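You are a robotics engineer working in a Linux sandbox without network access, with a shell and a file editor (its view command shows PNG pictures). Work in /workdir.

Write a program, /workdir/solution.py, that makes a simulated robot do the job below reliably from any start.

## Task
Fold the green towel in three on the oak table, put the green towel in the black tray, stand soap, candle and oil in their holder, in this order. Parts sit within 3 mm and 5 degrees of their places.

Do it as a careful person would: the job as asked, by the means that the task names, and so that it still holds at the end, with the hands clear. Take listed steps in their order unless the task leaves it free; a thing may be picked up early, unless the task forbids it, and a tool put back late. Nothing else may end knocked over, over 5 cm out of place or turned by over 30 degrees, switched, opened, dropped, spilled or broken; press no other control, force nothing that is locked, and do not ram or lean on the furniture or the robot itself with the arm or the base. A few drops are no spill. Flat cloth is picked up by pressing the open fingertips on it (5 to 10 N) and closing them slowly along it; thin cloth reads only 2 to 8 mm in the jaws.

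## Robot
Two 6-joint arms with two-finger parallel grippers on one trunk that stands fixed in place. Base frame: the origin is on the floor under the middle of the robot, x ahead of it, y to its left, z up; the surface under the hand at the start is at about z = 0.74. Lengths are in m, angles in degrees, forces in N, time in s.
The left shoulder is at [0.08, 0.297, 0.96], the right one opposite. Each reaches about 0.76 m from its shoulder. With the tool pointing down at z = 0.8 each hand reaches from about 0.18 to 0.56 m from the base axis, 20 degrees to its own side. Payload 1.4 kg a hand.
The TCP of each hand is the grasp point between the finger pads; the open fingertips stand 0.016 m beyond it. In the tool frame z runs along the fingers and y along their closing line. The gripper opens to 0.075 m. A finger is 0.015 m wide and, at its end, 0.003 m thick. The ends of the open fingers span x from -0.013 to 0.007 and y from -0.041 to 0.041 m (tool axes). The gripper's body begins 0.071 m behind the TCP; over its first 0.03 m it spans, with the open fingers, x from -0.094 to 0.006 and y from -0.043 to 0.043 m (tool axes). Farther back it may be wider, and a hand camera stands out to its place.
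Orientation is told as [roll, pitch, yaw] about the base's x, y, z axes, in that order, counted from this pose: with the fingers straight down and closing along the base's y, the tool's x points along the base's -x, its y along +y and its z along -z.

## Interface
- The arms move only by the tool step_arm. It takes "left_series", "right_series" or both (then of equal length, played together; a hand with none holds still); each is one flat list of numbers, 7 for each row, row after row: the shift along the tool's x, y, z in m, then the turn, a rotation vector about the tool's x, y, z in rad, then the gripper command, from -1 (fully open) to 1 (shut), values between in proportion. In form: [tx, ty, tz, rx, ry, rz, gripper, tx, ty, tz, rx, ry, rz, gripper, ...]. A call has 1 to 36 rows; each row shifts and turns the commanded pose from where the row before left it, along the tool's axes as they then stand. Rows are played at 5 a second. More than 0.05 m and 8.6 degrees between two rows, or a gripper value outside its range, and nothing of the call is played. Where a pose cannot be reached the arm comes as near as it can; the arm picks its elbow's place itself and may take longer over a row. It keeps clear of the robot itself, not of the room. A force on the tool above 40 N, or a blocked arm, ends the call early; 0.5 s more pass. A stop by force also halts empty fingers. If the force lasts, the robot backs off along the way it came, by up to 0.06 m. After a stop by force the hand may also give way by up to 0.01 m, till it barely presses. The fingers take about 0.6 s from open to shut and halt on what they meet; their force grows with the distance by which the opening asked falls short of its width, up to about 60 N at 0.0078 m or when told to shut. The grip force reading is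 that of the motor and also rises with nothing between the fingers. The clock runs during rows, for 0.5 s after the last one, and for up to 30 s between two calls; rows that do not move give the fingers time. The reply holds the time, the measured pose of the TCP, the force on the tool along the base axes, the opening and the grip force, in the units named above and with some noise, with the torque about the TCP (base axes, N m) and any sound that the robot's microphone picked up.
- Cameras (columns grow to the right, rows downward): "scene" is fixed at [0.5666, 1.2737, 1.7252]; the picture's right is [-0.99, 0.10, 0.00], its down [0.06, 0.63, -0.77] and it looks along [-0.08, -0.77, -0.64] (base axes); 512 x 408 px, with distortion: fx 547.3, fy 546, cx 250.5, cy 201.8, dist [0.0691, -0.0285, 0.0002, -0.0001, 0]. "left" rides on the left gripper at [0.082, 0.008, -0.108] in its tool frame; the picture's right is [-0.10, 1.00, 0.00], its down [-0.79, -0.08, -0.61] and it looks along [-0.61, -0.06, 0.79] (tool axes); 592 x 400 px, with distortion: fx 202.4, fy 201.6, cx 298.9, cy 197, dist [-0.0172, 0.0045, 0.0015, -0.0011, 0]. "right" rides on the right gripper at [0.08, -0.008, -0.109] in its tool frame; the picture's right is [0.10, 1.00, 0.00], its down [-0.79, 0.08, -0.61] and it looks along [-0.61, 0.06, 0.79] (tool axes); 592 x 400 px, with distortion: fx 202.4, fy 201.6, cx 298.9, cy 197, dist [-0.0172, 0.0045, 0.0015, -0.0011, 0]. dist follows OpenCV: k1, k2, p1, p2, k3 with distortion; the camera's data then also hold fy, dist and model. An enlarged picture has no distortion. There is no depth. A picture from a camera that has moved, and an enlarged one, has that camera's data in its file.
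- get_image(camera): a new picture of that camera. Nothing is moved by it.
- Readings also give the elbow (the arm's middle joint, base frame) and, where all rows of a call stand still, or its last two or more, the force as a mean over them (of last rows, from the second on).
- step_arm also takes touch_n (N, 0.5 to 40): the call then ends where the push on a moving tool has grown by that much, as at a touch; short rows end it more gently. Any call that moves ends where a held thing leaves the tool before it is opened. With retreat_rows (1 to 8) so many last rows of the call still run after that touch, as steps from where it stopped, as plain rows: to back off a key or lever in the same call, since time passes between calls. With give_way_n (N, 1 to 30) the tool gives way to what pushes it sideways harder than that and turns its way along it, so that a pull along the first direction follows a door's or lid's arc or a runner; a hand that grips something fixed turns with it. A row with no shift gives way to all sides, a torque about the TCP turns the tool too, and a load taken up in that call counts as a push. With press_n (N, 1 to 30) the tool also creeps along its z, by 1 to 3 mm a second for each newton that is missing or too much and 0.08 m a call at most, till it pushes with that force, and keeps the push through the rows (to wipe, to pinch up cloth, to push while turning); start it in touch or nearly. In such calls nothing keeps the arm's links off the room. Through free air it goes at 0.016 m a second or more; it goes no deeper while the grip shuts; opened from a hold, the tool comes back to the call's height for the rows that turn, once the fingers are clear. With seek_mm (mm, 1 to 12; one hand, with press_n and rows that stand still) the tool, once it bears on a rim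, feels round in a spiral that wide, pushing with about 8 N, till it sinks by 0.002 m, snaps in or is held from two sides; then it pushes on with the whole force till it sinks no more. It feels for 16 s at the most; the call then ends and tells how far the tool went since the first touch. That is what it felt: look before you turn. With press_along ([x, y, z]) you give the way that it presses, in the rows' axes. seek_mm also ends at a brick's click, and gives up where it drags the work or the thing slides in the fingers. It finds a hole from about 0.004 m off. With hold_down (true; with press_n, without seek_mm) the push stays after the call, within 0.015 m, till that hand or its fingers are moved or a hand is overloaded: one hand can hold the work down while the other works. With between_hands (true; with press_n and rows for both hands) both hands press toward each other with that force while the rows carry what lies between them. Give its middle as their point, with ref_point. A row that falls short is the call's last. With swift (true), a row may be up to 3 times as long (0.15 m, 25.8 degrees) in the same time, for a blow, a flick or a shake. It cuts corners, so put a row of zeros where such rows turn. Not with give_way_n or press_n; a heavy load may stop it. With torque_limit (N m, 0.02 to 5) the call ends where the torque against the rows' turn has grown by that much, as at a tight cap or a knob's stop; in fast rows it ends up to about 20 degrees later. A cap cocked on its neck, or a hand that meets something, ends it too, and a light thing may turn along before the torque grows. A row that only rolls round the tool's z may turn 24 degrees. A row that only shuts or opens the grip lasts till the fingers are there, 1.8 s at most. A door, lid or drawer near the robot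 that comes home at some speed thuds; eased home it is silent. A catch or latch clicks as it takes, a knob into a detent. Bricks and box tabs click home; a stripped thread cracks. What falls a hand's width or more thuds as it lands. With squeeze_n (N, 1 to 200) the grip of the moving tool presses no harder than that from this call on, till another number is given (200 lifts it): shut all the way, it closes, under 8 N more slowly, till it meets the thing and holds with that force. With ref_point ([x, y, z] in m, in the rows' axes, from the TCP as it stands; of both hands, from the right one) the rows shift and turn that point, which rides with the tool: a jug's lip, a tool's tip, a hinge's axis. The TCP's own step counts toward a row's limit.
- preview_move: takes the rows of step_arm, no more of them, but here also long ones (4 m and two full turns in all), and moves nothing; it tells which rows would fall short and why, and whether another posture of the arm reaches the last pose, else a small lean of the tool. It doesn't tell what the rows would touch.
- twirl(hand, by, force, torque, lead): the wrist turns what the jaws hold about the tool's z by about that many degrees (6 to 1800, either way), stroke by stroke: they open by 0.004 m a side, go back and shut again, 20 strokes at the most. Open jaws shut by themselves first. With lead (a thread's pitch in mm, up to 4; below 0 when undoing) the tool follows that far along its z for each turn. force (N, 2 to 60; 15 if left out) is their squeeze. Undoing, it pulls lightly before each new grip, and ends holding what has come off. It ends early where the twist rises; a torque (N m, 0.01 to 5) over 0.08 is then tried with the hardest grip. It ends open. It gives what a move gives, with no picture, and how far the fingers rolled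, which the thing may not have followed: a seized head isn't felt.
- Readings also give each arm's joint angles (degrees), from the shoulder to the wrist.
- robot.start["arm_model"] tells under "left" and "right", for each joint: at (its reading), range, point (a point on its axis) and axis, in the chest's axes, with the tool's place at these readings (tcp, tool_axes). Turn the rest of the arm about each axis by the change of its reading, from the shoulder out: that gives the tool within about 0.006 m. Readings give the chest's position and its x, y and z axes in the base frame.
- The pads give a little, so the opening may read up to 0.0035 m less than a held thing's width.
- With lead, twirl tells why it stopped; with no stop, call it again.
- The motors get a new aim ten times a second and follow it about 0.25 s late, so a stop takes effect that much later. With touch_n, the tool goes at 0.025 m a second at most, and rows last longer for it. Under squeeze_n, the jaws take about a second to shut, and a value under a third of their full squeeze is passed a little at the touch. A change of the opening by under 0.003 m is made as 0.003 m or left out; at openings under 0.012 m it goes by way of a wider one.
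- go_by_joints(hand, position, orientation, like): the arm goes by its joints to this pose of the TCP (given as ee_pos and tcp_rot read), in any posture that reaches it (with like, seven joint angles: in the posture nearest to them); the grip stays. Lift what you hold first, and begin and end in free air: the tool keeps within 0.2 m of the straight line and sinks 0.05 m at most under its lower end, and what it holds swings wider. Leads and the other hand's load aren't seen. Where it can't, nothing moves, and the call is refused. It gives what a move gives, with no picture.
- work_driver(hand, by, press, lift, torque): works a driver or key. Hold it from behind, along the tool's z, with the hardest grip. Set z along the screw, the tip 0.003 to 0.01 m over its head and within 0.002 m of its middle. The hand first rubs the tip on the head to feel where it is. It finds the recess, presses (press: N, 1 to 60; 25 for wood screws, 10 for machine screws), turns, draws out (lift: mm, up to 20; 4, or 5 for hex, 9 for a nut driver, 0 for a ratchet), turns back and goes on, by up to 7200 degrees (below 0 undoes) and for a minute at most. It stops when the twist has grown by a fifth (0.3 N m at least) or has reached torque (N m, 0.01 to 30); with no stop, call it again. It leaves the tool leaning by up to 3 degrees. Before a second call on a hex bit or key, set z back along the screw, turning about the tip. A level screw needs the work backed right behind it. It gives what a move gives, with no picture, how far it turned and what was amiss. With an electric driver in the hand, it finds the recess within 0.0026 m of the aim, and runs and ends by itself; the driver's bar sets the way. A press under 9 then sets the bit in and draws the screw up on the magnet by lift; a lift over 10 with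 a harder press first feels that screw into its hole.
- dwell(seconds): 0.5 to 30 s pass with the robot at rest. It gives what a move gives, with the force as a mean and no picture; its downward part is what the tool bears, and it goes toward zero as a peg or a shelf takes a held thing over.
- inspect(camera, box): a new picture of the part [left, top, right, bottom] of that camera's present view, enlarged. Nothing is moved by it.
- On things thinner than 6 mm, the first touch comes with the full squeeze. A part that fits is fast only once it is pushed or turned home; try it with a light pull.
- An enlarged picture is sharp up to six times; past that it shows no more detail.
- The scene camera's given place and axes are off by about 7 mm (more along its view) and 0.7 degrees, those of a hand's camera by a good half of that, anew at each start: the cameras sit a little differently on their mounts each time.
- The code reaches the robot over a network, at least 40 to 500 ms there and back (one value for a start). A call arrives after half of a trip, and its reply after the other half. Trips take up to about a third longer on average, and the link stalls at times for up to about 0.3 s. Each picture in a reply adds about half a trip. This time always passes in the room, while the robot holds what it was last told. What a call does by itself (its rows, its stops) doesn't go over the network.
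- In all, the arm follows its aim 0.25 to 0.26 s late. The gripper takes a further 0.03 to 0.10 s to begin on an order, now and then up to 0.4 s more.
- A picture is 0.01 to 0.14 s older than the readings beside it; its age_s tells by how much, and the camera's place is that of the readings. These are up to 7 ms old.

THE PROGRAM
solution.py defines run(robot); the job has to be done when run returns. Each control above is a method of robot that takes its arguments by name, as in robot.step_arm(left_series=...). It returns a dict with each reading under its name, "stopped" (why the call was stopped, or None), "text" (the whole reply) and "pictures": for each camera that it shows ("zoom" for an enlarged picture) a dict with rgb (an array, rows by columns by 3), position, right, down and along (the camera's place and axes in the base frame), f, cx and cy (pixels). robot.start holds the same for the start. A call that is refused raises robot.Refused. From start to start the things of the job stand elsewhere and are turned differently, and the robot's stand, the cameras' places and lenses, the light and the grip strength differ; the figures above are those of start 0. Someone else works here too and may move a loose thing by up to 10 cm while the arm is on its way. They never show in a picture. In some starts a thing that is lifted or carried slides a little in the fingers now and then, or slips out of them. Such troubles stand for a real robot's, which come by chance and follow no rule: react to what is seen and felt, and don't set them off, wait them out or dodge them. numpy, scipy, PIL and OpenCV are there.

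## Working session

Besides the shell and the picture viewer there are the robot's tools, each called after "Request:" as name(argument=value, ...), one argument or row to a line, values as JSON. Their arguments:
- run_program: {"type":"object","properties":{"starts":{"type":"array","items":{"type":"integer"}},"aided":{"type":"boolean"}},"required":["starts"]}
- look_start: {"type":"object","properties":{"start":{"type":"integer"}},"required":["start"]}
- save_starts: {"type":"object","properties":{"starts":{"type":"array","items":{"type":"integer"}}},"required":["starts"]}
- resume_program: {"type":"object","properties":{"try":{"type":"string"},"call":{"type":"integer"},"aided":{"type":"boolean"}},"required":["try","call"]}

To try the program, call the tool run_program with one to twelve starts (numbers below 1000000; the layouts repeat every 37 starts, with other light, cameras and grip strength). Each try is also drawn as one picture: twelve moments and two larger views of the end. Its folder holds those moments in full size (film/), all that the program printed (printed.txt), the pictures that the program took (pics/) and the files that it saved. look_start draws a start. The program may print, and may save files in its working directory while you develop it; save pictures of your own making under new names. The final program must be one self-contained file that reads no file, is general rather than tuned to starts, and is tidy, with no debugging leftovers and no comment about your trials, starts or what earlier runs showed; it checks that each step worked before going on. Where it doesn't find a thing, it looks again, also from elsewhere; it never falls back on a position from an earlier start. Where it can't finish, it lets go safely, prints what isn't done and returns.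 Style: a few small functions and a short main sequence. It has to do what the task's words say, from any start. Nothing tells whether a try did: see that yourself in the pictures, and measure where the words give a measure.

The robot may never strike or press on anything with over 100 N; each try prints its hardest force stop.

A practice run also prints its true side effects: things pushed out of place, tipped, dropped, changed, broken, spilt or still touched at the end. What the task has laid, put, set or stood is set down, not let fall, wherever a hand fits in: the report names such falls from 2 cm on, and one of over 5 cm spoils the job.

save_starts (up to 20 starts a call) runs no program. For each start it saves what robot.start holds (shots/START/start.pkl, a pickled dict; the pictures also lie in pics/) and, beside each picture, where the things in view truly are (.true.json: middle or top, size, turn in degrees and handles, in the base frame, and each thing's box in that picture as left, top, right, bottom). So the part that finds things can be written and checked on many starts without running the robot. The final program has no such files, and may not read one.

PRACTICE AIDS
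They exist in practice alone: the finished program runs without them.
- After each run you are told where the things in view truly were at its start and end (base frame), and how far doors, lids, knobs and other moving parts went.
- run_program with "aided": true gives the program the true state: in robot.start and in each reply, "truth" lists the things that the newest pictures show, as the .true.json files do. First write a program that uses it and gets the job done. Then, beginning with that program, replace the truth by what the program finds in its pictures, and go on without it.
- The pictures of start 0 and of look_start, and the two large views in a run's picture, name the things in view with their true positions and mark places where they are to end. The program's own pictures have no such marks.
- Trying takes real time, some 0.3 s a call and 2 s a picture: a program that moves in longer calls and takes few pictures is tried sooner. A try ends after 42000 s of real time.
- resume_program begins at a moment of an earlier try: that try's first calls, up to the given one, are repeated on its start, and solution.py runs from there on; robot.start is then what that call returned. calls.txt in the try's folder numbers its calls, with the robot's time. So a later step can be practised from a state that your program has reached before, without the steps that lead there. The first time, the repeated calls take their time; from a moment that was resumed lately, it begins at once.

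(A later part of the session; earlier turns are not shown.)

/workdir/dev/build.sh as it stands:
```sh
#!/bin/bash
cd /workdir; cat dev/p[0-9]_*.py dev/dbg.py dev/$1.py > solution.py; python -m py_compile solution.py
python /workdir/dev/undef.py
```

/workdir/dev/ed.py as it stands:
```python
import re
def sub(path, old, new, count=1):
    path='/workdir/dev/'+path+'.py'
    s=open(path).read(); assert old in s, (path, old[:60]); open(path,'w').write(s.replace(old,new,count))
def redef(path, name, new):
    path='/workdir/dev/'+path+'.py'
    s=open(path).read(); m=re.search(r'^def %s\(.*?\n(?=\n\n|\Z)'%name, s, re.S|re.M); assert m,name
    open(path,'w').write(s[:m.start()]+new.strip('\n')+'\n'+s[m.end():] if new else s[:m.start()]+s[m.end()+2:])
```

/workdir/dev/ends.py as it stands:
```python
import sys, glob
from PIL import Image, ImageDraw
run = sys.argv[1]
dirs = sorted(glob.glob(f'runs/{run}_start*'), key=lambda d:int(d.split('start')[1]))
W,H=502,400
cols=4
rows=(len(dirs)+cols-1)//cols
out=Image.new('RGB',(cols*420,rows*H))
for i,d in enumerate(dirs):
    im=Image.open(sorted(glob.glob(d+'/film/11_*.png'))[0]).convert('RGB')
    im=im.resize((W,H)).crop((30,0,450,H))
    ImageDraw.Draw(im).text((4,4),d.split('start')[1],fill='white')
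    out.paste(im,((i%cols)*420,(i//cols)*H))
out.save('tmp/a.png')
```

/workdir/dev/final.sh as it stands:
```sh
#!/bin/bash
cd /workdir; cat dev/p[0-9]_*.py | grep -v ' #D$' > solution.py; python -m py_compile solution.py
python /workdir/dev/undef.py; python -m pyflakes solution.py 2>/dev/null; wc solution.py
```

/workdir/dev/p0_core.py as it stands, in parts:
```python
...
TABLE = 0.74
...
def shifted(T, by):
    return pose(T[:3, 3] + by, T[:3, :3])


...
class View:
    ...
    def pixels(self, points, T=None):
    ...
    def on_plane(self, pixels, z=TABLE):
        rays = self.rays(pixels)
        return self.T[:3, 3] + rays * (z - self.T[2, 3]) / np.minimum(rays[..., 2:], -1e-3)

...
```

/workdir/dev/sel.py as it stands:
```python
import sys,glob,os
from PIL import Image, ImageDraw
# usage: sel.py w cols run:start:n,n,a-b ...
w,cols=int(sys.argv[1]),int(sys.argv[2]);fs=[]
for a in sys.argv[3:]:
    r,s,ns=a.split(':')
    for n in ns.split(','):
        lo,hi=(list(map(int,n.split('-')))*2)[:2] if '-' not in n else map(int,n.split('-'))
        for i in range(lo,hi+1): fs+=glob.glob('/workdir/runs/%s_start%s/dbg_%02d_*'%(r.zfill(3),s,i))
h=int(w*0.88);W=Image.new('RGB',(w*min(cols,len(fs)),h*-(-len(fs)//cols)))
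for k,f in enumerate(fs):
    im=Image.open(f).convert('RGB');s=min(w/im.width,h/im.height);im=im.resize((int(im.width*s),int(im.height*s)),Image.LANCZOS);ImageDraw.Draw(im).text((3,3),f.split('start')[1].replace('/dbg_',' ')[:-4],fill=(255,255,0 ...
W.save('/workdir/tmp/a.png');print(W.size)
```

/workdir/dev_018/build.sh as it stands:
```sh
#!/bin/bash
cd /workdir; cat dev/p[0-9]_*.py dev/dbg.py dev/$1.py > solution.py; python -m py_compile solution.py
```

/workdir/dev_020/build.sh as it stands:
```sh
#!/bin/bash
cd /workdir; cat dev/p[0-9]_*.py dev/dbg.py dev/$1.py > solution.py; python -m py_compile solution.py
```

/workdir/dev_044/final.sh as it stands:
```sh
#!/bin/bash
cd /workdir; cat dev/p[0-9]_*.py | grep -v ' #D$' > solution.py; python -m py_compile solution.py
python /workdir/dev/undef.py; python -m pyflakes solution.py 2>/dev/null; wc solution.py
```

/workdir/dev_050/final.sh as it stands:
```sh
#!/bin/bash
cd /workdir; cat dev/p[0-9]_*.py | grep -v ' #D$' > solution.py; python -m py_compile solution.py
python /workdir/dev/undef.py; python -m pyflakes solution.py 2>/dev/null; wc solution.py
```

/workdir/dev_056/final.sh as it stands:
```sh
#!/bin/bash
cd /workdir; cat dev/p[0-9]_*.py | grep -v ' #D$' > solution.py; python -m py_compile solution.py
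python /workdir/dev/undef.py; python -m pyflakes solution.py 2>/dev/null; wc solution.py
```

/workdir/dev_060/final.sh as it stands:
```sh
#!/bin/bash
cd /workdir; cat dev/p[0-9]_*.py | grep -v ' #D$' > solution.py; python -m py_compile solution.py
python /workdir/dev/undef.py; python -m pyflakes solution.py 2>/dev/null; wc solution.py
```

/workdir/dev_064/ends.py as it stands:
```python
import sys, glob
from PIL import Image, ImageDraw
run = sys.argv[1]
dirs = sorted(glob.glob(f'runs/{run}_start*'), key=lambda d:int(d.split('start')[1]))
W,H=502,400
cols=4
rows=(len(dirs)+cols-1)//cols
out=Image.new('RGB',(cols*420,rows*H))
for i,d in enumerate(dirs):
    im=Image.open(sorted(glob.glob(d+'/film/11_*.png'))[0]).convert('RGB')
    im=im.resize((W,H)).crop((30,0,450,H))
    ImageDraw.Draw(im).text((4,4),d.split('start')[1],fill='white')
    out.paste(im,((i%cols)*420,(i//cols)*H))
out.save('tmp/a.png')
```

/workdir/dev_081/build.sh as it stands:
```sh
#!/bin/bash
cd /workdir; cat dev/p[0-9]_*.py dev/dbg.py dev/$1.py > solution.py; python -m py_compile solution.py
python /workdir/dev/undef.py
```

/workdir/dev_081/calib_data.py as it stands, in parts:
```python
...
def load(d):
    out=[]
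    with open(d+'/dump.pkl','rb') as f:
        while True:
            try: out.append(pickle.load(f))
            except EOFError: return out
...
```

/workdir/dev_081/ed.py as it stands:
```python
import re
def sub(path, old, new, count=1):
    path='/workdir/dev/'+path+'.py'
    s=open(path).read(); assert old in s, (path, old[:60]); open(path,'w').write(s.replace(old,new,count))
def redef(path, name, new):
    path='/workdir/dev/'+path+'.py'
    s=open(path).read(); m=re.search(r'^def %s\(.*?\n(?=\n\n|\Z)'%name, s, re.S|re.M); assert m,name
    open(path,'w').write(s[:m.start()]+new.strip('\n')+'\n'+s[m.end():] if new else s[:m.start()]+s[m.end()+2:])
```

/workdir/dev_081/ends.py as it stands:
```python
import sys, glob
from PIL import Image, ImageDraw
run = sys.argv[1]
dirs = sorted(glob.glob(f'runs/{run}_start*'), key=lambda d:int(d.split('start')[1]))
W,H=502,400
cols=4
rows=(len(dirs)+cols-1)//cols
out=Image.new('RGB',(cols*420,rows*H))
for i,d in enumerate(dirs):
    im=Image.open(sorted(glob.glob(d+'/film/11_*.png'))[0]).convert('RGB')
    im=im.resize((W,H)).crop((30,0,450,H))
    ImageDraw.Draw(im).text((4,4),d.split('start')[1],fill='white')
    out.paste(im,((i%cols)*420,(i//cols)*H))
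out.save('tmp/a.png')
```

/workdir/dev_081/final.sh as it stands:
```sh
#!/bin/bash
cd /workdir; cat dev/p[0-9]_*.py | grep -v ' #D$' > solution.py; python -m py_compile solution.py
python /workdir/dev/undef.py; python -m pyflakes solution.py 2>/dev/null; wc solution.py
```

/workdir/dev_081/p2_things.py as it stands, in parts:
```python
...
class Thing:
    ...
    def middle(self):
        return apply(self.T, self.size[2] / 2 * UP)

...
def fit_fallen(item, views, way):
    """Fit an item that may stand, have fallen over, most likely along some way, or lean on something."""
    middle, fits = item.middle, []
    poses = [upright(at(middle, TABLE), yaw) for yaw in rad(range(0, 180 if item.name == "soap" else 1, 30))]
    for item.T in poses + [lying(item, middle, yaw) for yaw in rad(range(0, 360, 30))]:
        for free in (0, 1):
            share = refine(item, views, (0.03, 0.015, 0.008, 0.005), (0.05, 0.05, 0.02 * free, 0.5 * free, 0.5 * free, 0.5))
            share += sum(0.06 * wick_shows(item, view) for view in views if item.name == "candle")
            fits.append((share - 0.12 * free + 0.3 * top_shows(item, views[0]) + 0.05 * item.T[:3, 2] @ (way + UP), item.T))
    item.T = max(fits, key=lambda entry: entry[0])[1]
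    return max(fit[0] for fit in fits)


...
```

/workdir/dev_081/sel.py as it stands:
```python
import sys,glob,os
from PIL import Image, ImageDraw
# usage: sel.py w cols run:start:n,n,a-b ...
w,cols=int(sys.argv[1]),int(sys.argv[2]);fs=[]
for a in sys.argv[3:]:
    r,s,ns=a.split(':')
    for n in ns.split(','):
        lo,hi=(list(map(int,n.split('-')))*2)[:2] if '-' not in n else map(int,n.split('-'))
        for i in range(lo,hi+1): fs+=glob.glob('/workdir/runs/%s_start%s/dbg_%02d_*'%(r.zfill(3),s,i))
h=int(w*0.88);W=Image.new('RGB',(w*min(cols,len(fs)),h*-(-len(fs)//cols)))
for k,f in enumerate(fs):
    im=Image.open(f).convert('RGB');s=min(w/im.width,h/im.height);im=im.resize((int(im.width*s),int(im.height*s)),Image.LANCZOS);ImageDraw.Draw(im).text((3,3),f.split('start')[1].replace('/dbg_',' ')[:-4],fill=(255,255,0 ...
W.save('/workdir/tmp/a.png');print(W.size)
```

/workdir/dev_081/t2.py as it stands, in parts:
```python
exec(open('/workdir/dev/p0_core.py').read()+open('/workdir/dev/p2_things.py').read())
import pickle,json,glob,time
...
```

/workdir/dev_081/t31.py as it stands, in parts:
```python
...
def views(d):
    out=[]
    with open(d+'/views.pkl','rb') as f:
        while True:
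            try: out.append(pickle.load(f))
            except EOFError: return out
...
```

View /workdir/runs/088_start65/film.png

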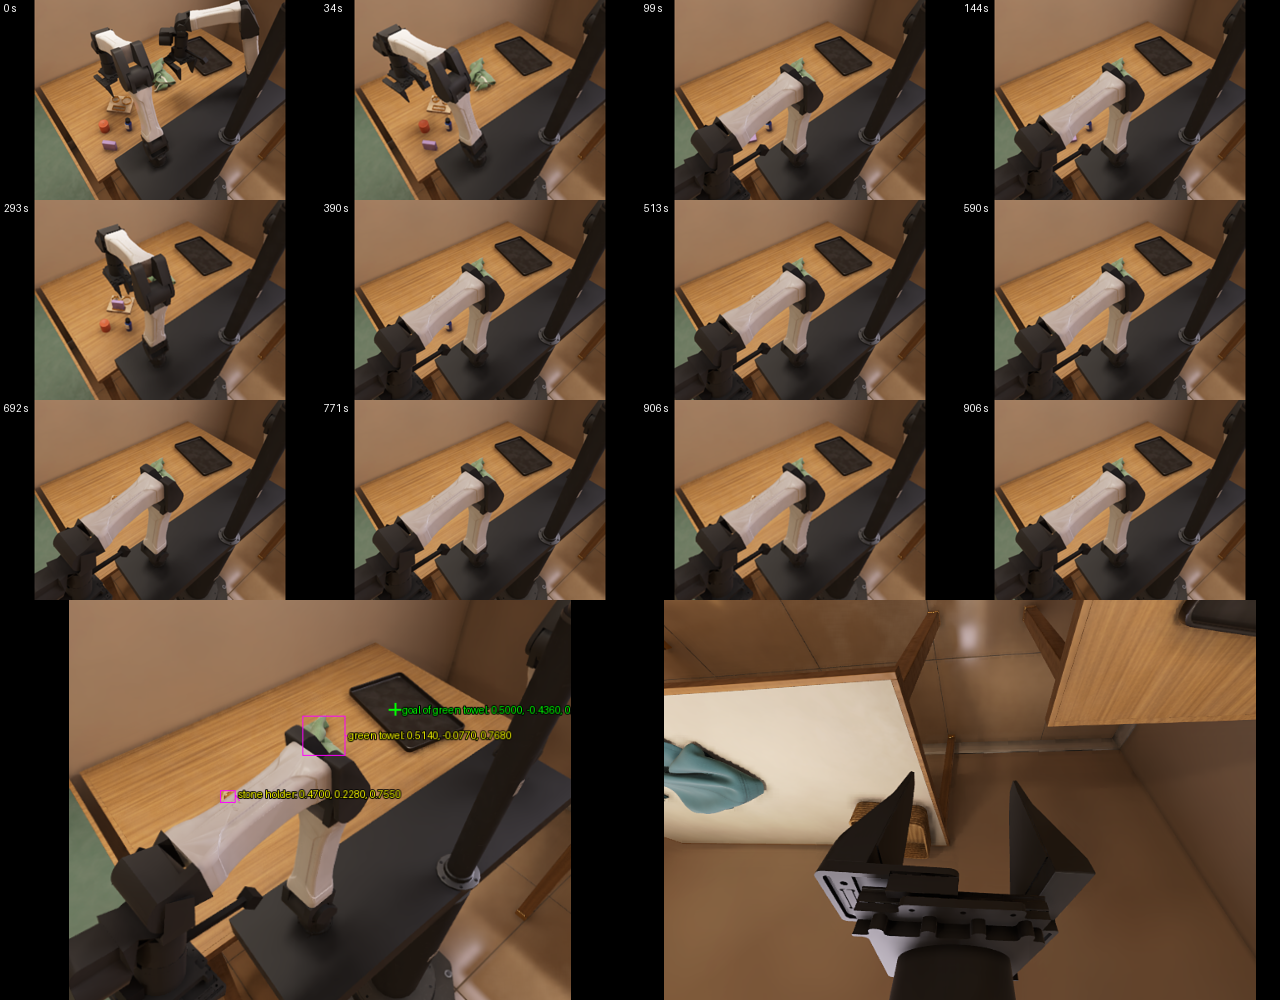

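```bash
cd /workdir; python - <<'E'
import json,glob
S=set()
for f in glob.glob('/workdir/shots/*/pics/000_*.true.json'):
    t=json.load(open(f)); t=t if isinstance(t,list) else t.get('things',t)
    for k in t:
        if k['name']=='guest soap': S.add(tuple(k['size'])); last=k
print(S,last)
E
python dev/sel.py 420 4 $(for s in 088_start58 088_start45 087_start54; do for f in $(ls runs/$s | grep -E 'dbg_0[1-3]_|dbg_08_'); do echo -n "${s%%_*}:${s##*start}:$((10#$(echo $f | cut -d_ -f2))) "; done; done); grep -h 'squeeze_n.: 30' runs/0[678]*/log.txt | grep -oE ' w5[6-9]\.[0-9]| w6[01]\.[0-9]' | sort | uniq -c | tr '\n' ' '
```

```text
{(0.06, 0.018, 0.06)} {'name': 'guest soap', 'centre': [0.346, 0.041, 0.77], 'size': [0.06, 0.018, 0.06], 'yaw': -14.0, 'tilt': 0, 'foot_top_z': [0.74, 0.8], 'box': [73, 142, 126, 189]}
(1680, 1107)
      2  w59.3      10  w59.4      16  w59.5       6  w59.6 
```

View /workdir/tmp/a.png

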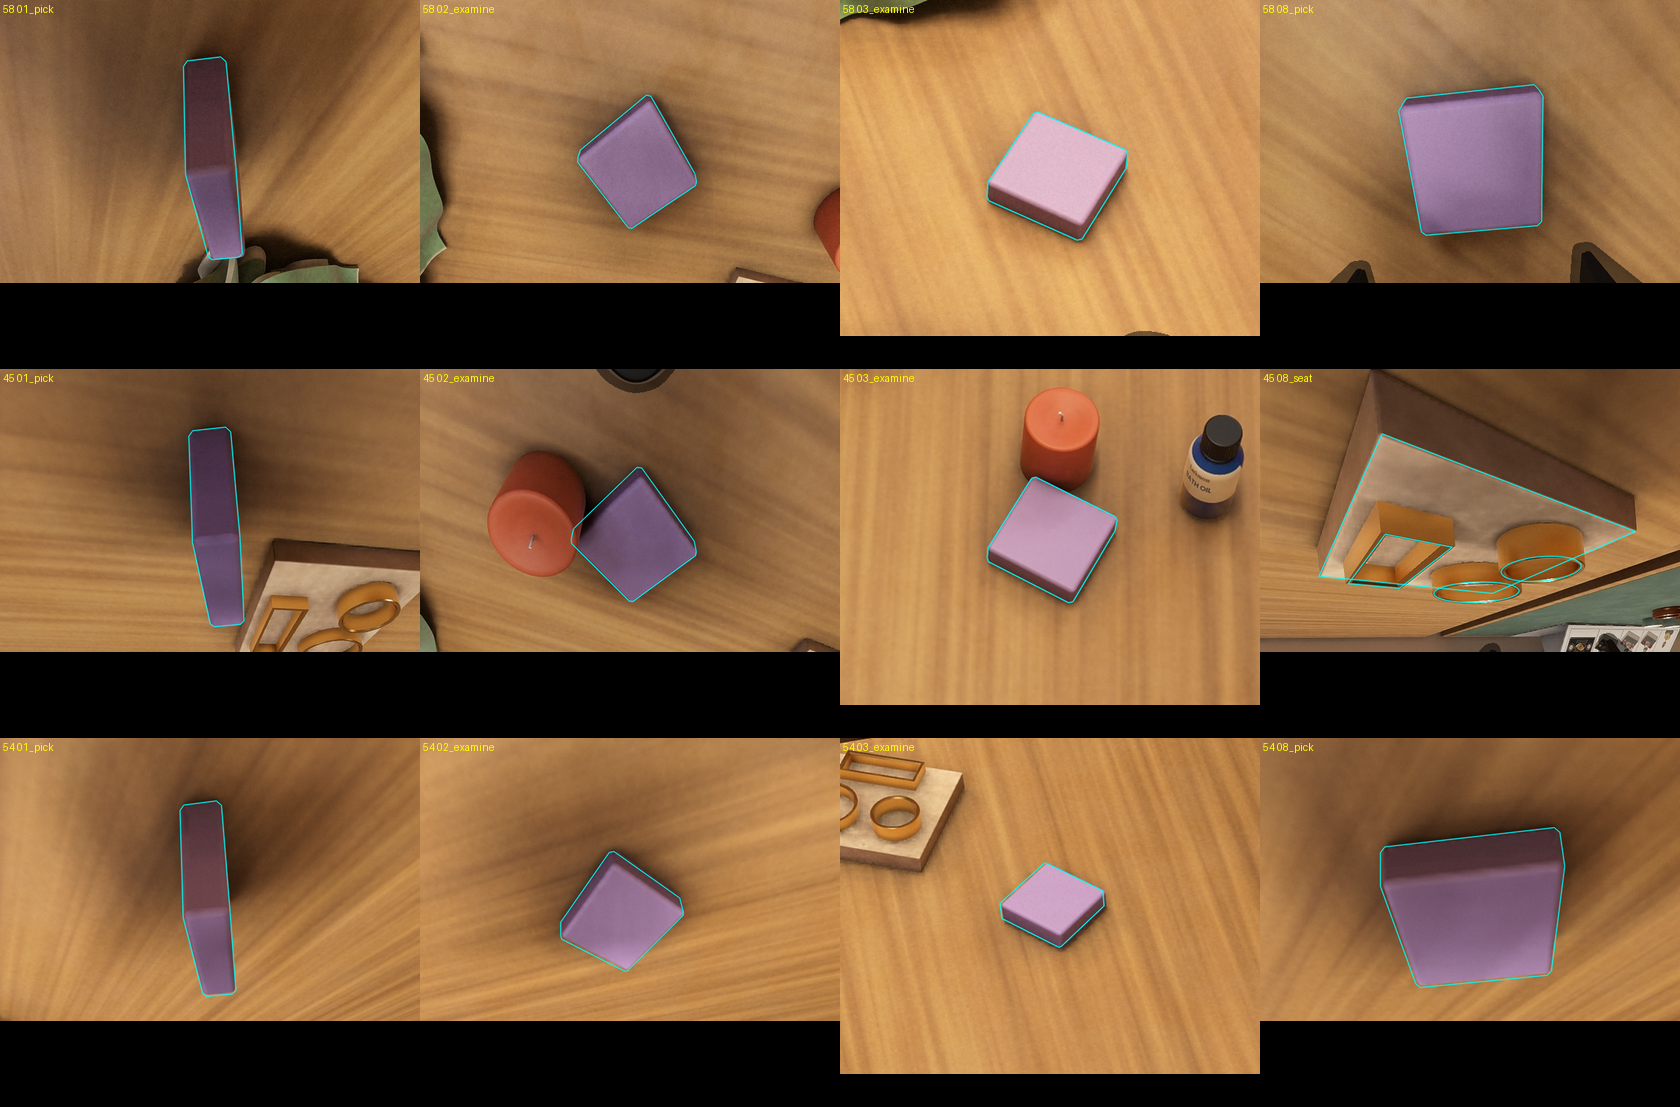

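```bash
cd /workdir/dev; python - <<'E'
from ed import *
sub('p2_things','''    item.T = max(fits, key=lambda entry: entry[0])[1]
    return max(fit[0] for fit in fits)''','''    score, item.T = max(fits, key=lambda entry: entry[0])
    height = max(item.middle[2], TABLE + item.size[1] / 2)
    item.T = shifted(item.T, views[0].on_plane(views[0].pixels(item.middle), height) - item.middle)
    return score''')
E
cd ..; grep -n 'STATE' runs/088_start65/log.txt; dev/build.sh x30
```

```text
3:STATE cal call 0
33:STATE fail call 59
134:STATE fail call 222
208:STATE fail call 340
230:STATE fail call 378
252:STATE fail call 417
274:STATE fail call 456
296:STATE fail call 495
318:STATE fail call 534
```

Request:
resume_program(
  try="088_start65",
  call=340,
  aided=true,
)

```text
start 65: the program ran to its end; ended at 656 s after 86 calls; force stops 0; side effects: none; picture: runs/089_start65/film.png
truly, at the start (base frame, m): green towel middle [0.514, -0.077, 0.768], its own corners [[0.439, 0.024, 0.748], [0.53, -0.015, 0.743], [0.614, -0.188, 0.743], [0.525, -0.015, 0.761]], 18% lying open; oak table top [0.535, -0.08, 0.74], turned 90.0 degrees; guest tray top [0.5, -0.436, 0.745], turned -100.0 degrees; stone holder middle [0.47, 0.228, 0.755], turned 43.0 degrees; guest soap middle [0.278, 0.403, 0.77], turned -136.0 degrees; votive candle middle [0.386, 0.372, 0.767], turned -126.0 degrees; bath oil middle [0.314, 0.278, 0.782], turned 146.0 degrees
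truly, at the end (base frame, m): green towel middle [0.514, -0.077, 0.768], its own corners [[0.439, 0.024, 0.748], [0.53, -0.015, 0.743], [0.614, -0.188, 0.743], [0.525, -0.015, 0.761]], 18% lying open; guest tray top [0.5, -0.436, 0.745], turned -100.0 degrees; stone holder middle [0.47, 0.228, 0.755], turned 43.0 degrees; guest soap middle [0.446, 0.254, 0.786], turned -137.0 degrees; votive candle middle [0.463, 0.193, 0.783], turned -104.0 degrees; bath oil middle [0.508, 0.236, 0.798], turned -109.0 degrees
```

```bash
cd /workdir; grep -E '^(FAILED|examine|ASIDE|pick|tap|SEATED)' runs/089_start65/log.txt | cut -c1-120; dev/final.sh; cp solution.py solution_090.py; rm -rf dev_090; cp -r dev dev_090; grep -nE 'log\(|#D|dump\(|show_fit|save_state|open\(|pickle|truth' solution.py
```

```text
examine oil [ 1.   -0.    0.04] [-0.  -1.  10.5 -0. ]
ASIDE oil left [0.305 0.536] [0.415 0.479] tilt 0
pick 0.62 [4.7 0.6]
ASIDE oil left [0.415 0.48 ] [0.43 0.44] tilt 55
pick 0.6 [-3.9 -0.8]
pick 0.81 [-0.7 -1.1]
tap [ 0.4  0.2 18.8] [ 0.3  0.1 -0.6]
SEATED left 0.94 ('oil', ([0.2, 0.5]), (0.016), (28.0))
  2389  14805 115472 solution.py
225:                "towel": lambda: (h > 38) & (h < 170) & (np.log(cv2.merge(self.smooth) + 0.02) @ [-0.62, 1, -0.38] > 0.06),
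2112:    old, new = (shown * np.minimum(np.linalg.norm(np.gradient(np.log(cv2.merge(view.smooth) + 0.05), axis=(0, 1)), axis=(0, 3)), 0.12)
```

Request:
run_program(
  starts=[2084,2085,2086,2087,2088,2089,2090,2091,2092,2093,2094,2095],
)

```text
start 2084: the program ran to its end; ended at 462 s after 256 calls; force stops 0; side effects: none; picture: runs/090_start2084/film.png
truly, at the start (base frame, m): green towel middle [0.524, -0.047, 0.769], its own corners [[0.459, 0.063, 0.743], [0.543, -0.007, 0.743], [0.587, -0.179, 0.743], [0.603, -0.001, 0.744]], 19% lying open; oak table top [0.535, -0.08, 0.74], turned 90.0 degrees; guest tray top [0.466, -0.406, 0.745], turned -83.0 degrees; stone holder middle [0.476, 0.332, 0.755], turned -138.0 degrees; guest soap middle [0.291, 0.345, 0.77], turned 80.0 degrees; votive candle middle [0.333, 0.243, 0.767], turned -171.0 degrees; bath oil middle [0.349, 0.348, 0.782], turned 150.0 degrees; black tray middle [0.466, -0.406, 0.751], turned -83.0 degrees
truly, at the end (base frame, m): green towel middle [0.463, -0.394, 0.755], its own corners [[0.615, -0.437, 0.754], [0.325, -0.478, 0.757], [0.33, -0.328, 0.781], [0.616, -0.321, 0.748]], 36% lying open; oak table top [0.535, -0.08, 0.74], turned 90.0 degrees; guest tray top [0.466, -0.406, 0.745], turned -83.0 degrees; stone holder middle [0.476, 0.332, 0.755], turned -138.0 degrees; guest soap middle [0.5, 0.306, 0.786], turned 42.0 degrees; votive candle middle [0.484, 0.366, 0.783], turned -69.0 degrees; bath oil middle [0.438, 0.325, 0.798], turned -179.0 degrees

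start 2085: the program ran to its end; ended at 616 s after 347 calls; force stops 0; side effects: none; picture: runs/090_start2085/film.png
truly, at the start (base frame, m): green towel middle [0.469, -0.099, 0.765], its own corners [[0.353, -0.045, 0.748], [0.461, -0.045, 0.743], [0.6, -0.168, 0.747], [0.479, -0.032, 0.75]], 22% lying open; oak table top [0.535, -0.08, 0.74], turned 90.0 degrees; guest tray top [0.475, -0.432, 0.745], turned -71.0 degrees; stone holder middle [0.438, 0.415, 0.755], turned 68.0 degrees; guest soap middle [0.454, 0.261, 0.77], turned 58.0 degrees; votive candle middle [0.411, 0.117, 0.767], turned -176.0 degrees; bath oil middle [0.289, 0.164, 0.782], turned 98.0 degrees
truly, at the end (base frame, m): green towel middle [0.475, -0.415, 0.755], its own corners [[0.325, -0.375, 0.773], [0.616, -0.31, 0.764], [0.626, -0.413, 0.749], [0.348, -0.505, 0.758]], 37% lying open; oak table top [0.535, -0.08, 0.74], turned 90.0 degrees; guest tray top [0.475, -0.432, 0.745], turned -71.0 degrees; stone holder middle [0.438, 0.415, 0.755], turned 68.0 degrees; guest soap middle [0.405, 0.428, 0.786], turned 67.0 degrees; votive candle middle [0.447, 0.382, 0.783], turned 124.0 degrees; bath oil middle [0.469, 0.438, 0.798], turned 165.0 degrees

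start 2086: the program ran to its end; ended at 535 s after 292 calls; force stops 0; side effects: none; picture: runs/090_start2086/film.png
truly, at the start (base frame, m): green towel middle [0.451, -0.462, 0.771], its own corners [[0.401, -0.347, 0.745], [0.481, -0.419, 0.743], [0.513, -0.597, 0.743], [0.479, -0.403, 0.752]], 17% lying open; oak table top [0.535, -0.38, 0.74], turned 90.0 degrees; guest tray top [0.489, -0.754, 0.745], turned -101.0 degrees; stone holder middle [0.401, 0.047, 0.755], turned 89.0 degrees; guest soap middle [0.356, -0.156, 0.77], turned -73.0 degrees; votive candle middle [0.472, -0.171, 0.767], turned -62.0 degrees; bath oil middle [0.218, -0.051, 0.782], turned 90.0 degrees
truly, at the end (base frame, m): green towel middle [0.492, -0.735, 0.758], its own corners [[0.587, -0.798, 0.753], [0.345, -0.784, 0.756], [0.37, -0.646, 0.765], [0.662, -0.694, 0.76]], 33% lying open; oak table top [0.535, -0.38, 0.74], turned 90.0 degrees; guest tray top [0.489, -0.754, 0.745], turned -101.0 degrees; stone holder middle [0.401, 0.047, 0.755], turned 89.0 degrees; guest soap middle [0.365, 0.048, 0.786], turned -91.0 degrees; votive candle middle [0.422, 0.018, 0.783], turned 33.0 degrees; bath oil middle [0.423, 0.079, 0.798], turned 44.0 degrees

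start 2087: the program ran to its end; ended at 648 s after 333 calls; force stops 0; side effects: none; picture: runs/090_start2087/film.png
truly, at the start (base frame, m): green towel middle [0.486, 0.015, 0.765], its own corners [[0.394, 0.092, 0.747], [0.473, 0.072, 0.743], [0.604, -0.083, 0.746], [0.472, 0.066, 0.748]], 20% lying open; oak table top [0.585, -0.03, 0.74], turned 90.0 degrees; guest tray top [0.518, -0.371, 0.745], turned -89.0 degrees; stone holder middle [0.476, 0.241, 0.755], turned -175.0 degrees; guest soap middle [0.312, 0.435, 0.77], turned 80.0 degrees; votive candle middle [0.431, 0.357, 0.767], turned 164.0 degrees; bath oil middle [0.523, 0.363, 0.782], turned -167.0 degrees
truly, at the end (base frame, m): green towel middle [0.518, -0.359, 0.758], its own corners [[0.665, -0.422, 0.754], [0.374, -0.425, 0.758], [0.394, -0.268, 0.772], [0.681, -0.298, 0.748]], 33% lying open; oak table top [0.585, -0.03, 0.74], turned 90.0 degrees; guest tray top [0.518, -0.371, 0.745], turned -89.0 degrees; stone holder middle [0.476, 0.241, 0.755], turned -175.0 degrees; guest soap middle [0.479, 0.206, 0.786], turned 6.0 degrees; votive candle middle [0.502, 0.265, 0.783], turned -160.0 degrees; bath oil middle [0.442, 0.258, 0.798], turned 120.0 degrees
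Trouble: the soap has slid in the fingers
Trouble: the oil has slid in the fingers

start 2088: the program ran to its end; ended at 580 s after 375 calls; force stops 0; side effects: none; picture: runs/090_start2088/film.png
truly, at the start (base frame, m): green towel middle [0.402, -0.013, 0.768], its own corners [[0.291, 0.049, 0.747], [0.392, 0.048, 0.742], [0.529, -0.086, 0.743], [0.395, 0.051, 0.764]], 18% lying open; guest tray top [0.415, -0.427, 0.745], turned -93.0 degrees; stone holder middle [0.621, 0.27, 0.755], turned 11.0 degrees; guest soap middle [0.255, 0.446, 0.77], turned -29.0 degrees; votive candle middle [0.433, 0.455, 0.767], turned -173.0 degrees; bath oil middle [0.279, 0.336, 0.782], turned -2.0 degrees
truly, at the end (base frame, m): green towel middle [0.424, -0.406, 0.755], its own corners [[0.561, -0.49, 0.754], [0.27, -0.451, 0.758], [0.305, -0.305, 0.774], [0.592, -0.358, 0.764]], 36% lying open; oak table top [0.485, -0.03, 0.74], turned 90.0 degrees; guest tray top [0.415, -0.427, 0.745], turned -93.0 degrees; stone holder middle [0.621, 0.27, 0.755], turned 11.0 degrees; guest soap middle [0.614, 0.304, 0.786], turned 11.0 degrees; votive candle middle [0.599, 0.245, 0.783], turned -179.0 degrees; bath oil middle [0.658, 0.257, 0.798], turned 79.0 degrees
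Trouble: the cameras' views do not agree
Trouble: the fingers close on something else or on nothing

start 2089: the program ran to its end; ended at 627 s after 301 calls; force stops 0; side effects: none; picture: runs/090_start2089/film.png
truly, at the start (base frame, m): green towel middle [0.509, -0.192, 0.771], its own corners [[0.441, -0.078, 0.748], [0.54, -0.146, 0.743], [0.574, -0.326, 0.743], [0.541, -0.136, 0.757]], 17% lying open; oak table top [0.585, -0.13, 0.74], turned 90.0 degrees; guest tray top [0.572, -0.509, 0.745], turned -79.0 degrees; stone holder middle [0.49, 0.367, 0.755], turned -29.0 degrees; guest soap middle [0.589, 0.128, 0.77], turned -51.0 degrees; votive candle middle [0.346, 0.417, 0.767], turned -59.0 degrees; bath oil middle [0.38, 0.166, 0.782], turned 119.0 degrees
truly, at the end (base frame, m): green towel middle [0.589, -0.492, 0.757], its own corners [[0.749, -0.508, 0.764], [0.467, -0.596, 0.755], [0.444, -0.447, 0.774], [0.735, -0.401, 0.765]], 34% lying open; oak table top [0.585, -0.13, 0.74], turned 90.0 degrees; guest tray top [0.572, -0.509, 0.745], turned -79.0 degrees; stone holder middle [0.49, 0.367, 0.755], turned -29.0 degrees; guest soap middle [0.508, 0.399, 0.786], turned -29.0 degrees; votive candle middle [0.455, 0.363, 0.783], turned -59.0 degrees; bath oil middle [0.508, 0.334, 0.798], turned 63.0 degrees

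start 2090: the program ran to its end; ended at 497 s after 286 calls; force stops 0; side effects: none; picture: runs/090_start2090/film.png
truly, at the start (base frame, m): green towel middle [0.404, -0.349, 0.767], its own corners [[0.285, -0.282, 0.746], [0.391, -0.284, 0.743], [0.532, -0.421, 0.743], [0.428, -0.317, 0.743]], 20% lying open; oak table top [0.535, -0.33, 0.74], turned 90.0 degrees; guest tray top [0.478, -0.636, 0.745], turned -107.0 degrees; stone holder middle [0.59, -0.019, 0.755], turned 128.0 degrees; guest soap middle [0.365, 0.143, 0.77], turned 18.0 degrees; votive candle middle [0.322, -0.031, 0.767], turned 43.0 degrees; bath oil middle [0.368, 0.052, 0.782], turned 8.0 degrees; black pebble middle [0.36, 0.531, 0.748], turned -93.0 degrees; red pebble middle [0.445, 0.538, 0.749], turned -95.0 degrees; candle cup middle [0.53, 0.53, 0.746], turned 90.0 degrees; grey pebble middle [0.361, 0.674, 0.749], turned -86.0 degrees; candle cup middle [0.53, 0.61, 0.746], turned 90.0 degrees; white pebble middle [0.444, 0.685, 0.748], turned -84.0 degrees; tea light middle [0.605, 0.61, 0.748], turned 90.0 degrees; yellow pebble middle [0.53, 0.706, 0.748], turned -88.0 degrees
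truly, at the end (base frame, m): green towel middle [0.478, -0.628, 0.754], its own corners [[0.598, -0.734, 0.754], [0.317, -0.643, 0.758], [0.379, -0.515, 0.771], [0.651, -0.62, 0.751]], 36% lying open; oak table top [0.535, -0.33, 0.74], turned 90.0 degrees; guest tray top [0.478, -0.636, 0.745], turned -107.0 degrees; stone holder middle [0.593, -0.017, 0.755], turned 128.0 degrees; guest soap middle [0.566, -0.04, 0.786], turned -52.0 degrees; votive candle middle [0.627, -0.026, 0.783], turned 72.0 degrees; bath oil middle [0.589, 0.021, 0.798], turned 10.0 degrees

start 2091: the program ran to its end; ended at 530 s after 284 calls; force stops 0; side effects: none; picture: runs/090_start2091/film.png
truly, at the start (base frame, m): green towel middle [0.542, 0.024, 0.771], its own corners [[0.433, 0.098, 0.744], [0.535, 0.091, 0.743], [0.67, -0.049, 0.743], [0.543, 0.086, 0.761]], 18% lying open; guest tray top [0.411, -0.373, 0.745], turned -69.0 degrees; stone holder middle [0.498, 0.36, 0.755], turned 26.0 degrees; guest soap middle [0.306, 0.487, 0.77], turned 32.0 degrees; votive candle middle [0.403, 0.526, 0.767], turned 161.0 degrees; bath oil middle [0.297, 0.278, 0.782], turned 68.0 degrees
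truly, at the end (base frame, m): green towel middle [0.414, -0.353, 0.755], its own corners [[0.573, -0.36, 0.76], [0.296, -0.465, 0.758], [0.266, -0.322, 0.77], [0.553, -0.243, 0.765]], 34% lying open; oak table top [0.535, 0.02, 0.74], turned 90.0 degrees; guest tray top [0.411, -0.373, 0.745], turned -69.0 degrees; stone holder middle [0.498, 0.36, 0.755], turned 26.0 degrees; guest soap middle [0.483, 0.393, 0.786], turned 25.0 degrees; votive candle middle [0.481, 0.33, 0.783], turned -158.0 degrees; bath oil middle [0.537, 0.357, 0.798], turned 146.0 degrees
Trouble: the candle is not where it was

start 2092: the program ran to its end; ended at 616 s after 289 calls; force stops 0; side effects: none; picture: runs/090_start2092/film.png
truly, at the start (base frame, m): green towel middle [0.535, -0.011, 0.767], its own corners [[0.423, 0.062, 0.757], [0.543, 0.038, 0.743], [0.638, -0.113, 0.743], [0.548, 0.044, 0.743]], 20% lying open; oak table top [0.585, -0.03, 0.74], turned 90.0 degrees; guest tray top [0.482, -0.352, 0.745], turned -103.0 degrees; stone holder middle [0.589, 0.181, 0.755], turned 109.0 degrees; guest soap middle [0.285, 0.407, 0.77], turned -149.0 degrees; votive candle middle [0.361, 0.151, 0.767], turned 83.0 degrees; bath oil middle [0.451, 0.228, 0.782], turned -89.0 degrees; black tray middle [0.482, -0.352, 0.751], turned -103.0 degrees
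truly, at the end (base frame, m): green towel middle [0.486, -0.359, 0.754], its own corners [[0.358, -0.262, 0.757], [0.645, -0.334, 0.753], [0.631, -0.457, 0.758], [0.338, -0.413, 0.773]], 36% lying open; oak table top [0.585, -0.03, 0.74], turned 90.0 degrees; guest tray top [0.482, -0.352, 0.745], turned -103.0 degrees; stone holder middle [0.59, 0.181, 0.755], turned 109.0 degrees; guest soap middle [0.556, 0.17, 0.786], turned -71.0 degrees; votive candle middle [0.618, 0.161, 0.783], turned 92.0 degrees; bath oil middle [0.6, 0.219, 0.798], turned -111.0 degrees

start 2093: the program ran to its end; ended at 797 s after 380 calls; force stops 0; side effects: none; picture: runs/090_start2093/film.png
truly, at the start (base frame, m): green towel middle [0.503, 0.191, 0.768], its own corners [[0.401, 0.265, 0.745], [0.505, 0.252, 0.743], [0.629, 0.117, 0.743], [0.541, 0.252, 0.743]], 19% lying open; guest tray top [0.505, -0.233, 0.745], turned -103.0 degrees; stone holder middle [0.589, 0.544, 0.755], turned 175.0 degrees; guest soap middle [0.372, 0.333, 0.77], turned 121.0 degrees; votive candle middle [0.46, 0.564, 0.767], turned -11.0 degrees; bath oil middle [0.317, 0.602, 0.782], turned 137.0 degrees; black tray middle [0.505, -0.233, 0.751], turned -103.0 degrees
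truly, at the end (base frame, m): green towel middle [0.509, -0.23, 0.755], its own corners [[0.364, -0.279, 0.767], [0.646, -0.33, 0.756], [0.662, -0.234, 0.763], [0.38, -0.143, 0.756]], 37% lying open; oak table top [0.585, 0.17, 0.74], turned 90.0 degrees; guest tray top [0.505, -0.233, 0.745], turned -103.0 degrees; stone holder middle [0.589, 0.544, 0.755], turned 175.0 degrees; guest soap middle [0.586, 0.509, 0.786], turned 174.0 degrees; votive candle middle [0.619, 0.563, 0.783], turned 11.0 degrees; bath oil middle [0.557, 0.568, 0.798], turned 130.0 degrees

start 2094: the program ran to its end; ended at 604 s after 321 calls; force stops 0; side effects: none; picture: runs/090_start2094/film.png
truly, at the start (base frame, m): green towel middle [0.53, -0.266, 0.769], its own corners [[0.424, -0.198, 0.745], [0.516, -0.21, 0.743], [0.641, -0.357, 0.745], [0.522, -0.209, 0.743]], 20% lying open; oak table top [0.585, -0.23, 0.74], turned 90.0 degrees; guest tray top [0.541, -0.504, 0.745], turned -101.0 degrees; stone holder middle [0.58, 0.238, 0.755], turned -51.0 degrees; guest soap middle [0.315, 0.177, 0.77], turned 5.0 degrees; votive candle middle [0.385, 0.124, 0.767], turned -1.0 degrees; bath oil middle [0.49, 0.075, 0.782], turned -47.0 degrees; black tray middle [0.541, -0.504, 0.751], turned -101.0 degrees
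truly, at the end (base frame, m): green towel middle [0.545, -0.483, 0.755], its own corners [[0.682, -0.561, 0.752], [0.389, -0.533, 0.759], [0.438, -0.379, 0.771], [0.716, -0.454, 0.75]], 36% lying open; oak table top [0.585, -0.23, 0.74], turned 90.0 degrees; guest tray top [0.541, -0.504, 0.745], turned -101.0 degrees; stone holder middle [0.58, 0.238, 0.755], turned -51.0 degrees; guest soap middle [0.607, 0.261, 0.786], turned 129.0 degrees; votive candle middle [0.547, 0.247, 0.783], turned 26.0 degrees; bath oil middle [0.586, 0.2, 0.798], turned -123.0 degrees
Trouble: the candle has slid in the fingers

start 2095: the program ran to its end; ended at 622 s after 318 calls; force stops 0; side effects: none; picture: runs/090_start2095/film.png
truly, at the start (base frame, m): green towel middle [0.461, -0.379, 0.766], its own corners [[0.346, -0.324, 0.747], [0.449, -0.325, 0.743], [0.585, -0.444, 0.744], [0.461, -0.332, 0.743]], 21% lying open; oak table top [0.485, -0.33, 0.74], turned 90.0 degrees; guest tray top [0.418, -0.668, 0.745], turned -106.0 degrees; stone holder middle [0.507, -0.05, 0.755], turned -3.0 degrees; guest soap middle [0.316, 0.039, 0.77], turned 68.0 degrees; votive candle middle [0.264, -0.177, 0.767], turned 121.0 degrees; bath oil middle [0.334, -0.046, 0.782], turned 57.0 degrees; black pebble middle [0.309, 0.531, 0.748], turned -93.0 degrees; red pebble middle [0.395, 0.538, 0.749], turned -95.0 degrees; candle cup middle [0.48, 0.53, 0.746], turned 90.0 degrees; candle cup middle [0.48, 0.61, 0.746], turned 90.0 degrees; grey pebble middle [0.31, 0.674, 0.749], turned -86.0 degrees; white pebble middle [0.394, 0.685, 0.748], turned -84.0 degrees; tea light middle [0.555, 0.61, 0.748], turned 90.0 degrees; yellow pebble middle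 [0.48, 0.706, 0.748], turned -88.0 degrees
truly, at the end (base frame, m): green towel middle [0.42, -0.656, 0.756], its own corners [[0.268, -0.691, 0.755], [0.556, -0.742, 0.749], [0.594, -0.638, 0.763], [0.315, -0.542, 0.767]], 35% lying open; oak table top [0.485, -0.33, 0.74], turned 90.0 degrees; guest tray top [0.418, -0.668, 0.745], turned -106.0 degrees; stone holder middle [0.507, -0.05, 0.755], turned -3.0 degrees; guest soap middle [0.509, -0.015, 0.786], turned 176.0 degrees; votive candle middle [0.478, -0.069, 0.783], turned 120.0 degrees; bath oil middle [0.539, -0.073, 0.798], turned 34.0 degrees
```

```bash
cd /workdir; python dev/ends.py 090; cat dev/t54.py; python dev/t54.py <<'E'
2084 615 -437 325 -478 330 -328 616 -321 466 -406 -83 476 332 -138 500 306 42 484 366 438 325
2085 325 -375 616 -310 626 -413 348 -505 475 -432 -71 438 415 68 405 428 67 447 382 469 438
2086 587 -798 345 -784 370 -646 662 -694 489 -754 -101 401 47 89 365 48 -91 422 18 423 79
2087 665 -422 374 -425 394 -268 681 -298 518 -371 -89 476 241 -175 479 206 6 502 265 442 258
2088 561 -490 270 -451 305 -305 592 -358 415 -427 -93 621 270 11 614 304 11 599 245 658 257
2089 749 -508 467 -596 444 -447 735 -401 572 -509 -79 490 367 -29 508 399 -29 455 363 508 334
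2090 598 -734 317 -643 379 -515 651 -620 478 -636 -107 593 -17 128 566 -40 -52 627 -26 589 21
2091 573 -360 296 -465 266 -322 553 -243 411 -373 -69 498 360 26 483 393 25 481 330 537 357
2092 358 -262 645 -334 631 -457 338 -413 482 -352 -103 590 181 109 556 170 -71 618 161 600 219
2093 364 -279 646 -330 662 -234 380 -143 505 -233 -103 589 544 175 586 509 174 619 563 557 568
2094 682 -561 389 -533 438 -379 716 -454 541 -504 -101 580 238 -51 607 261 129 547 247 586 200
2095 268 -691 556 -742 594 -638 315 -542 418 -668 -106 507 -50 -3 509 -15 176 478 -69 539 -73
E
```

```text
import sys,numpy as np
# start; towel corners (8 numbers); tray x y turn; holder x y turn; soap x y turn; candle x y; oil x y
def loc(p,f):
    a=np.radians(f[2]); d=np.array(p).reshape(-1,2)-f[:2]; return np.c_[d@[np.cos(a),np.sin(a)],d@[-np.sin(a),np.cos(a)]]
for l in sys.stdin:
    v=np.array(l.split(),float)
    print(int(v[0]),'corners in tray',loc(v[1:9],v[9:12]).round().astype(int).tolist(),'items',loc(np.r_[v[15:17],v[18:22]],v[12:15]).round(1).tolist(),(v[17]-v[14]+90)%180-90)
2084 corners in tray [[49, 144], [54, -149], [-94, -125], [-66, 159]] items [[-0.4, 35.4], [-28.7, -19.9], [32.9, -20.2]] 0.0
2085 corners in tray [[-103, -123], [-69, 173], [31, 149], [28, -144]] items [[-0.3, 35.5], [-27.2, -20.7], [32.9, -20.1]] -1.0
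2086 corners in tray [[24, 105], [57, -136], [-83, -137], [-92, 158]] items [[0.4, 36.0], [-28.6, -21.5], [32.4, -21.4]] 0.0
2087 corners in tray [[54, 146], [51, -145], [-105, -122], [-70, 164]] items [[0.1, 35.1], [-28.0, -21.6], [32.4, -19.9]] 1.0
2088 corners in tray [[55, 149], [32, -144], [-116, -116], [-78, 173]] items [[-0.4, 34.7], [-26.4, -20.3], [33.8, -19.8]] 0.0
2089 corners in tray [[33, 174], [65, -120], [-85, -114], [-75, 181]] items [[0.2, 36.7], [-28.7, -20.5], [31.7, -20.1]] 0.0
2090 corners in tray [[59, 143], [54, -152], [-87, -130], [-66, 161]] items [[-1.5, 35.4], [-28.0, -21.3], [32.4, -20.2]] 0.0
2091 corners in tray [[46, 156], [45, -140], [-100, -117], [-70, 179]] items [[1.0, 36.2], [-28.4, -19.5], [33.7, -19.8]] -1.0
2092 corners in tray [[-60, -141], [-54, 155], [69, 169], [92, -127]] items [[0.7, 35.7], [-28.0, -20.0], [32.7, -21.8]] 0.0
2093 corners in tray [[77, -127], [63, 159], [-34, 153], [-60, -142]] items [[-0.1, 35.1], [-28.2, -21.5], [34.0, -21.1]] -1.0
2094 corners in tray [[29, 149], [57, -144], [-103, -125], [-82, 162]] items [[-0.9, 35.5], [-27.8, -20.0], [33.3, -19.3]] 0.0
2095 corners in tray [[63, -138], [33, 153], [-77, 161], [-93, -134]] items [[0.2, 35.1], [-28.0, -20.5], [33.2, -21.3]] -1.0
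```

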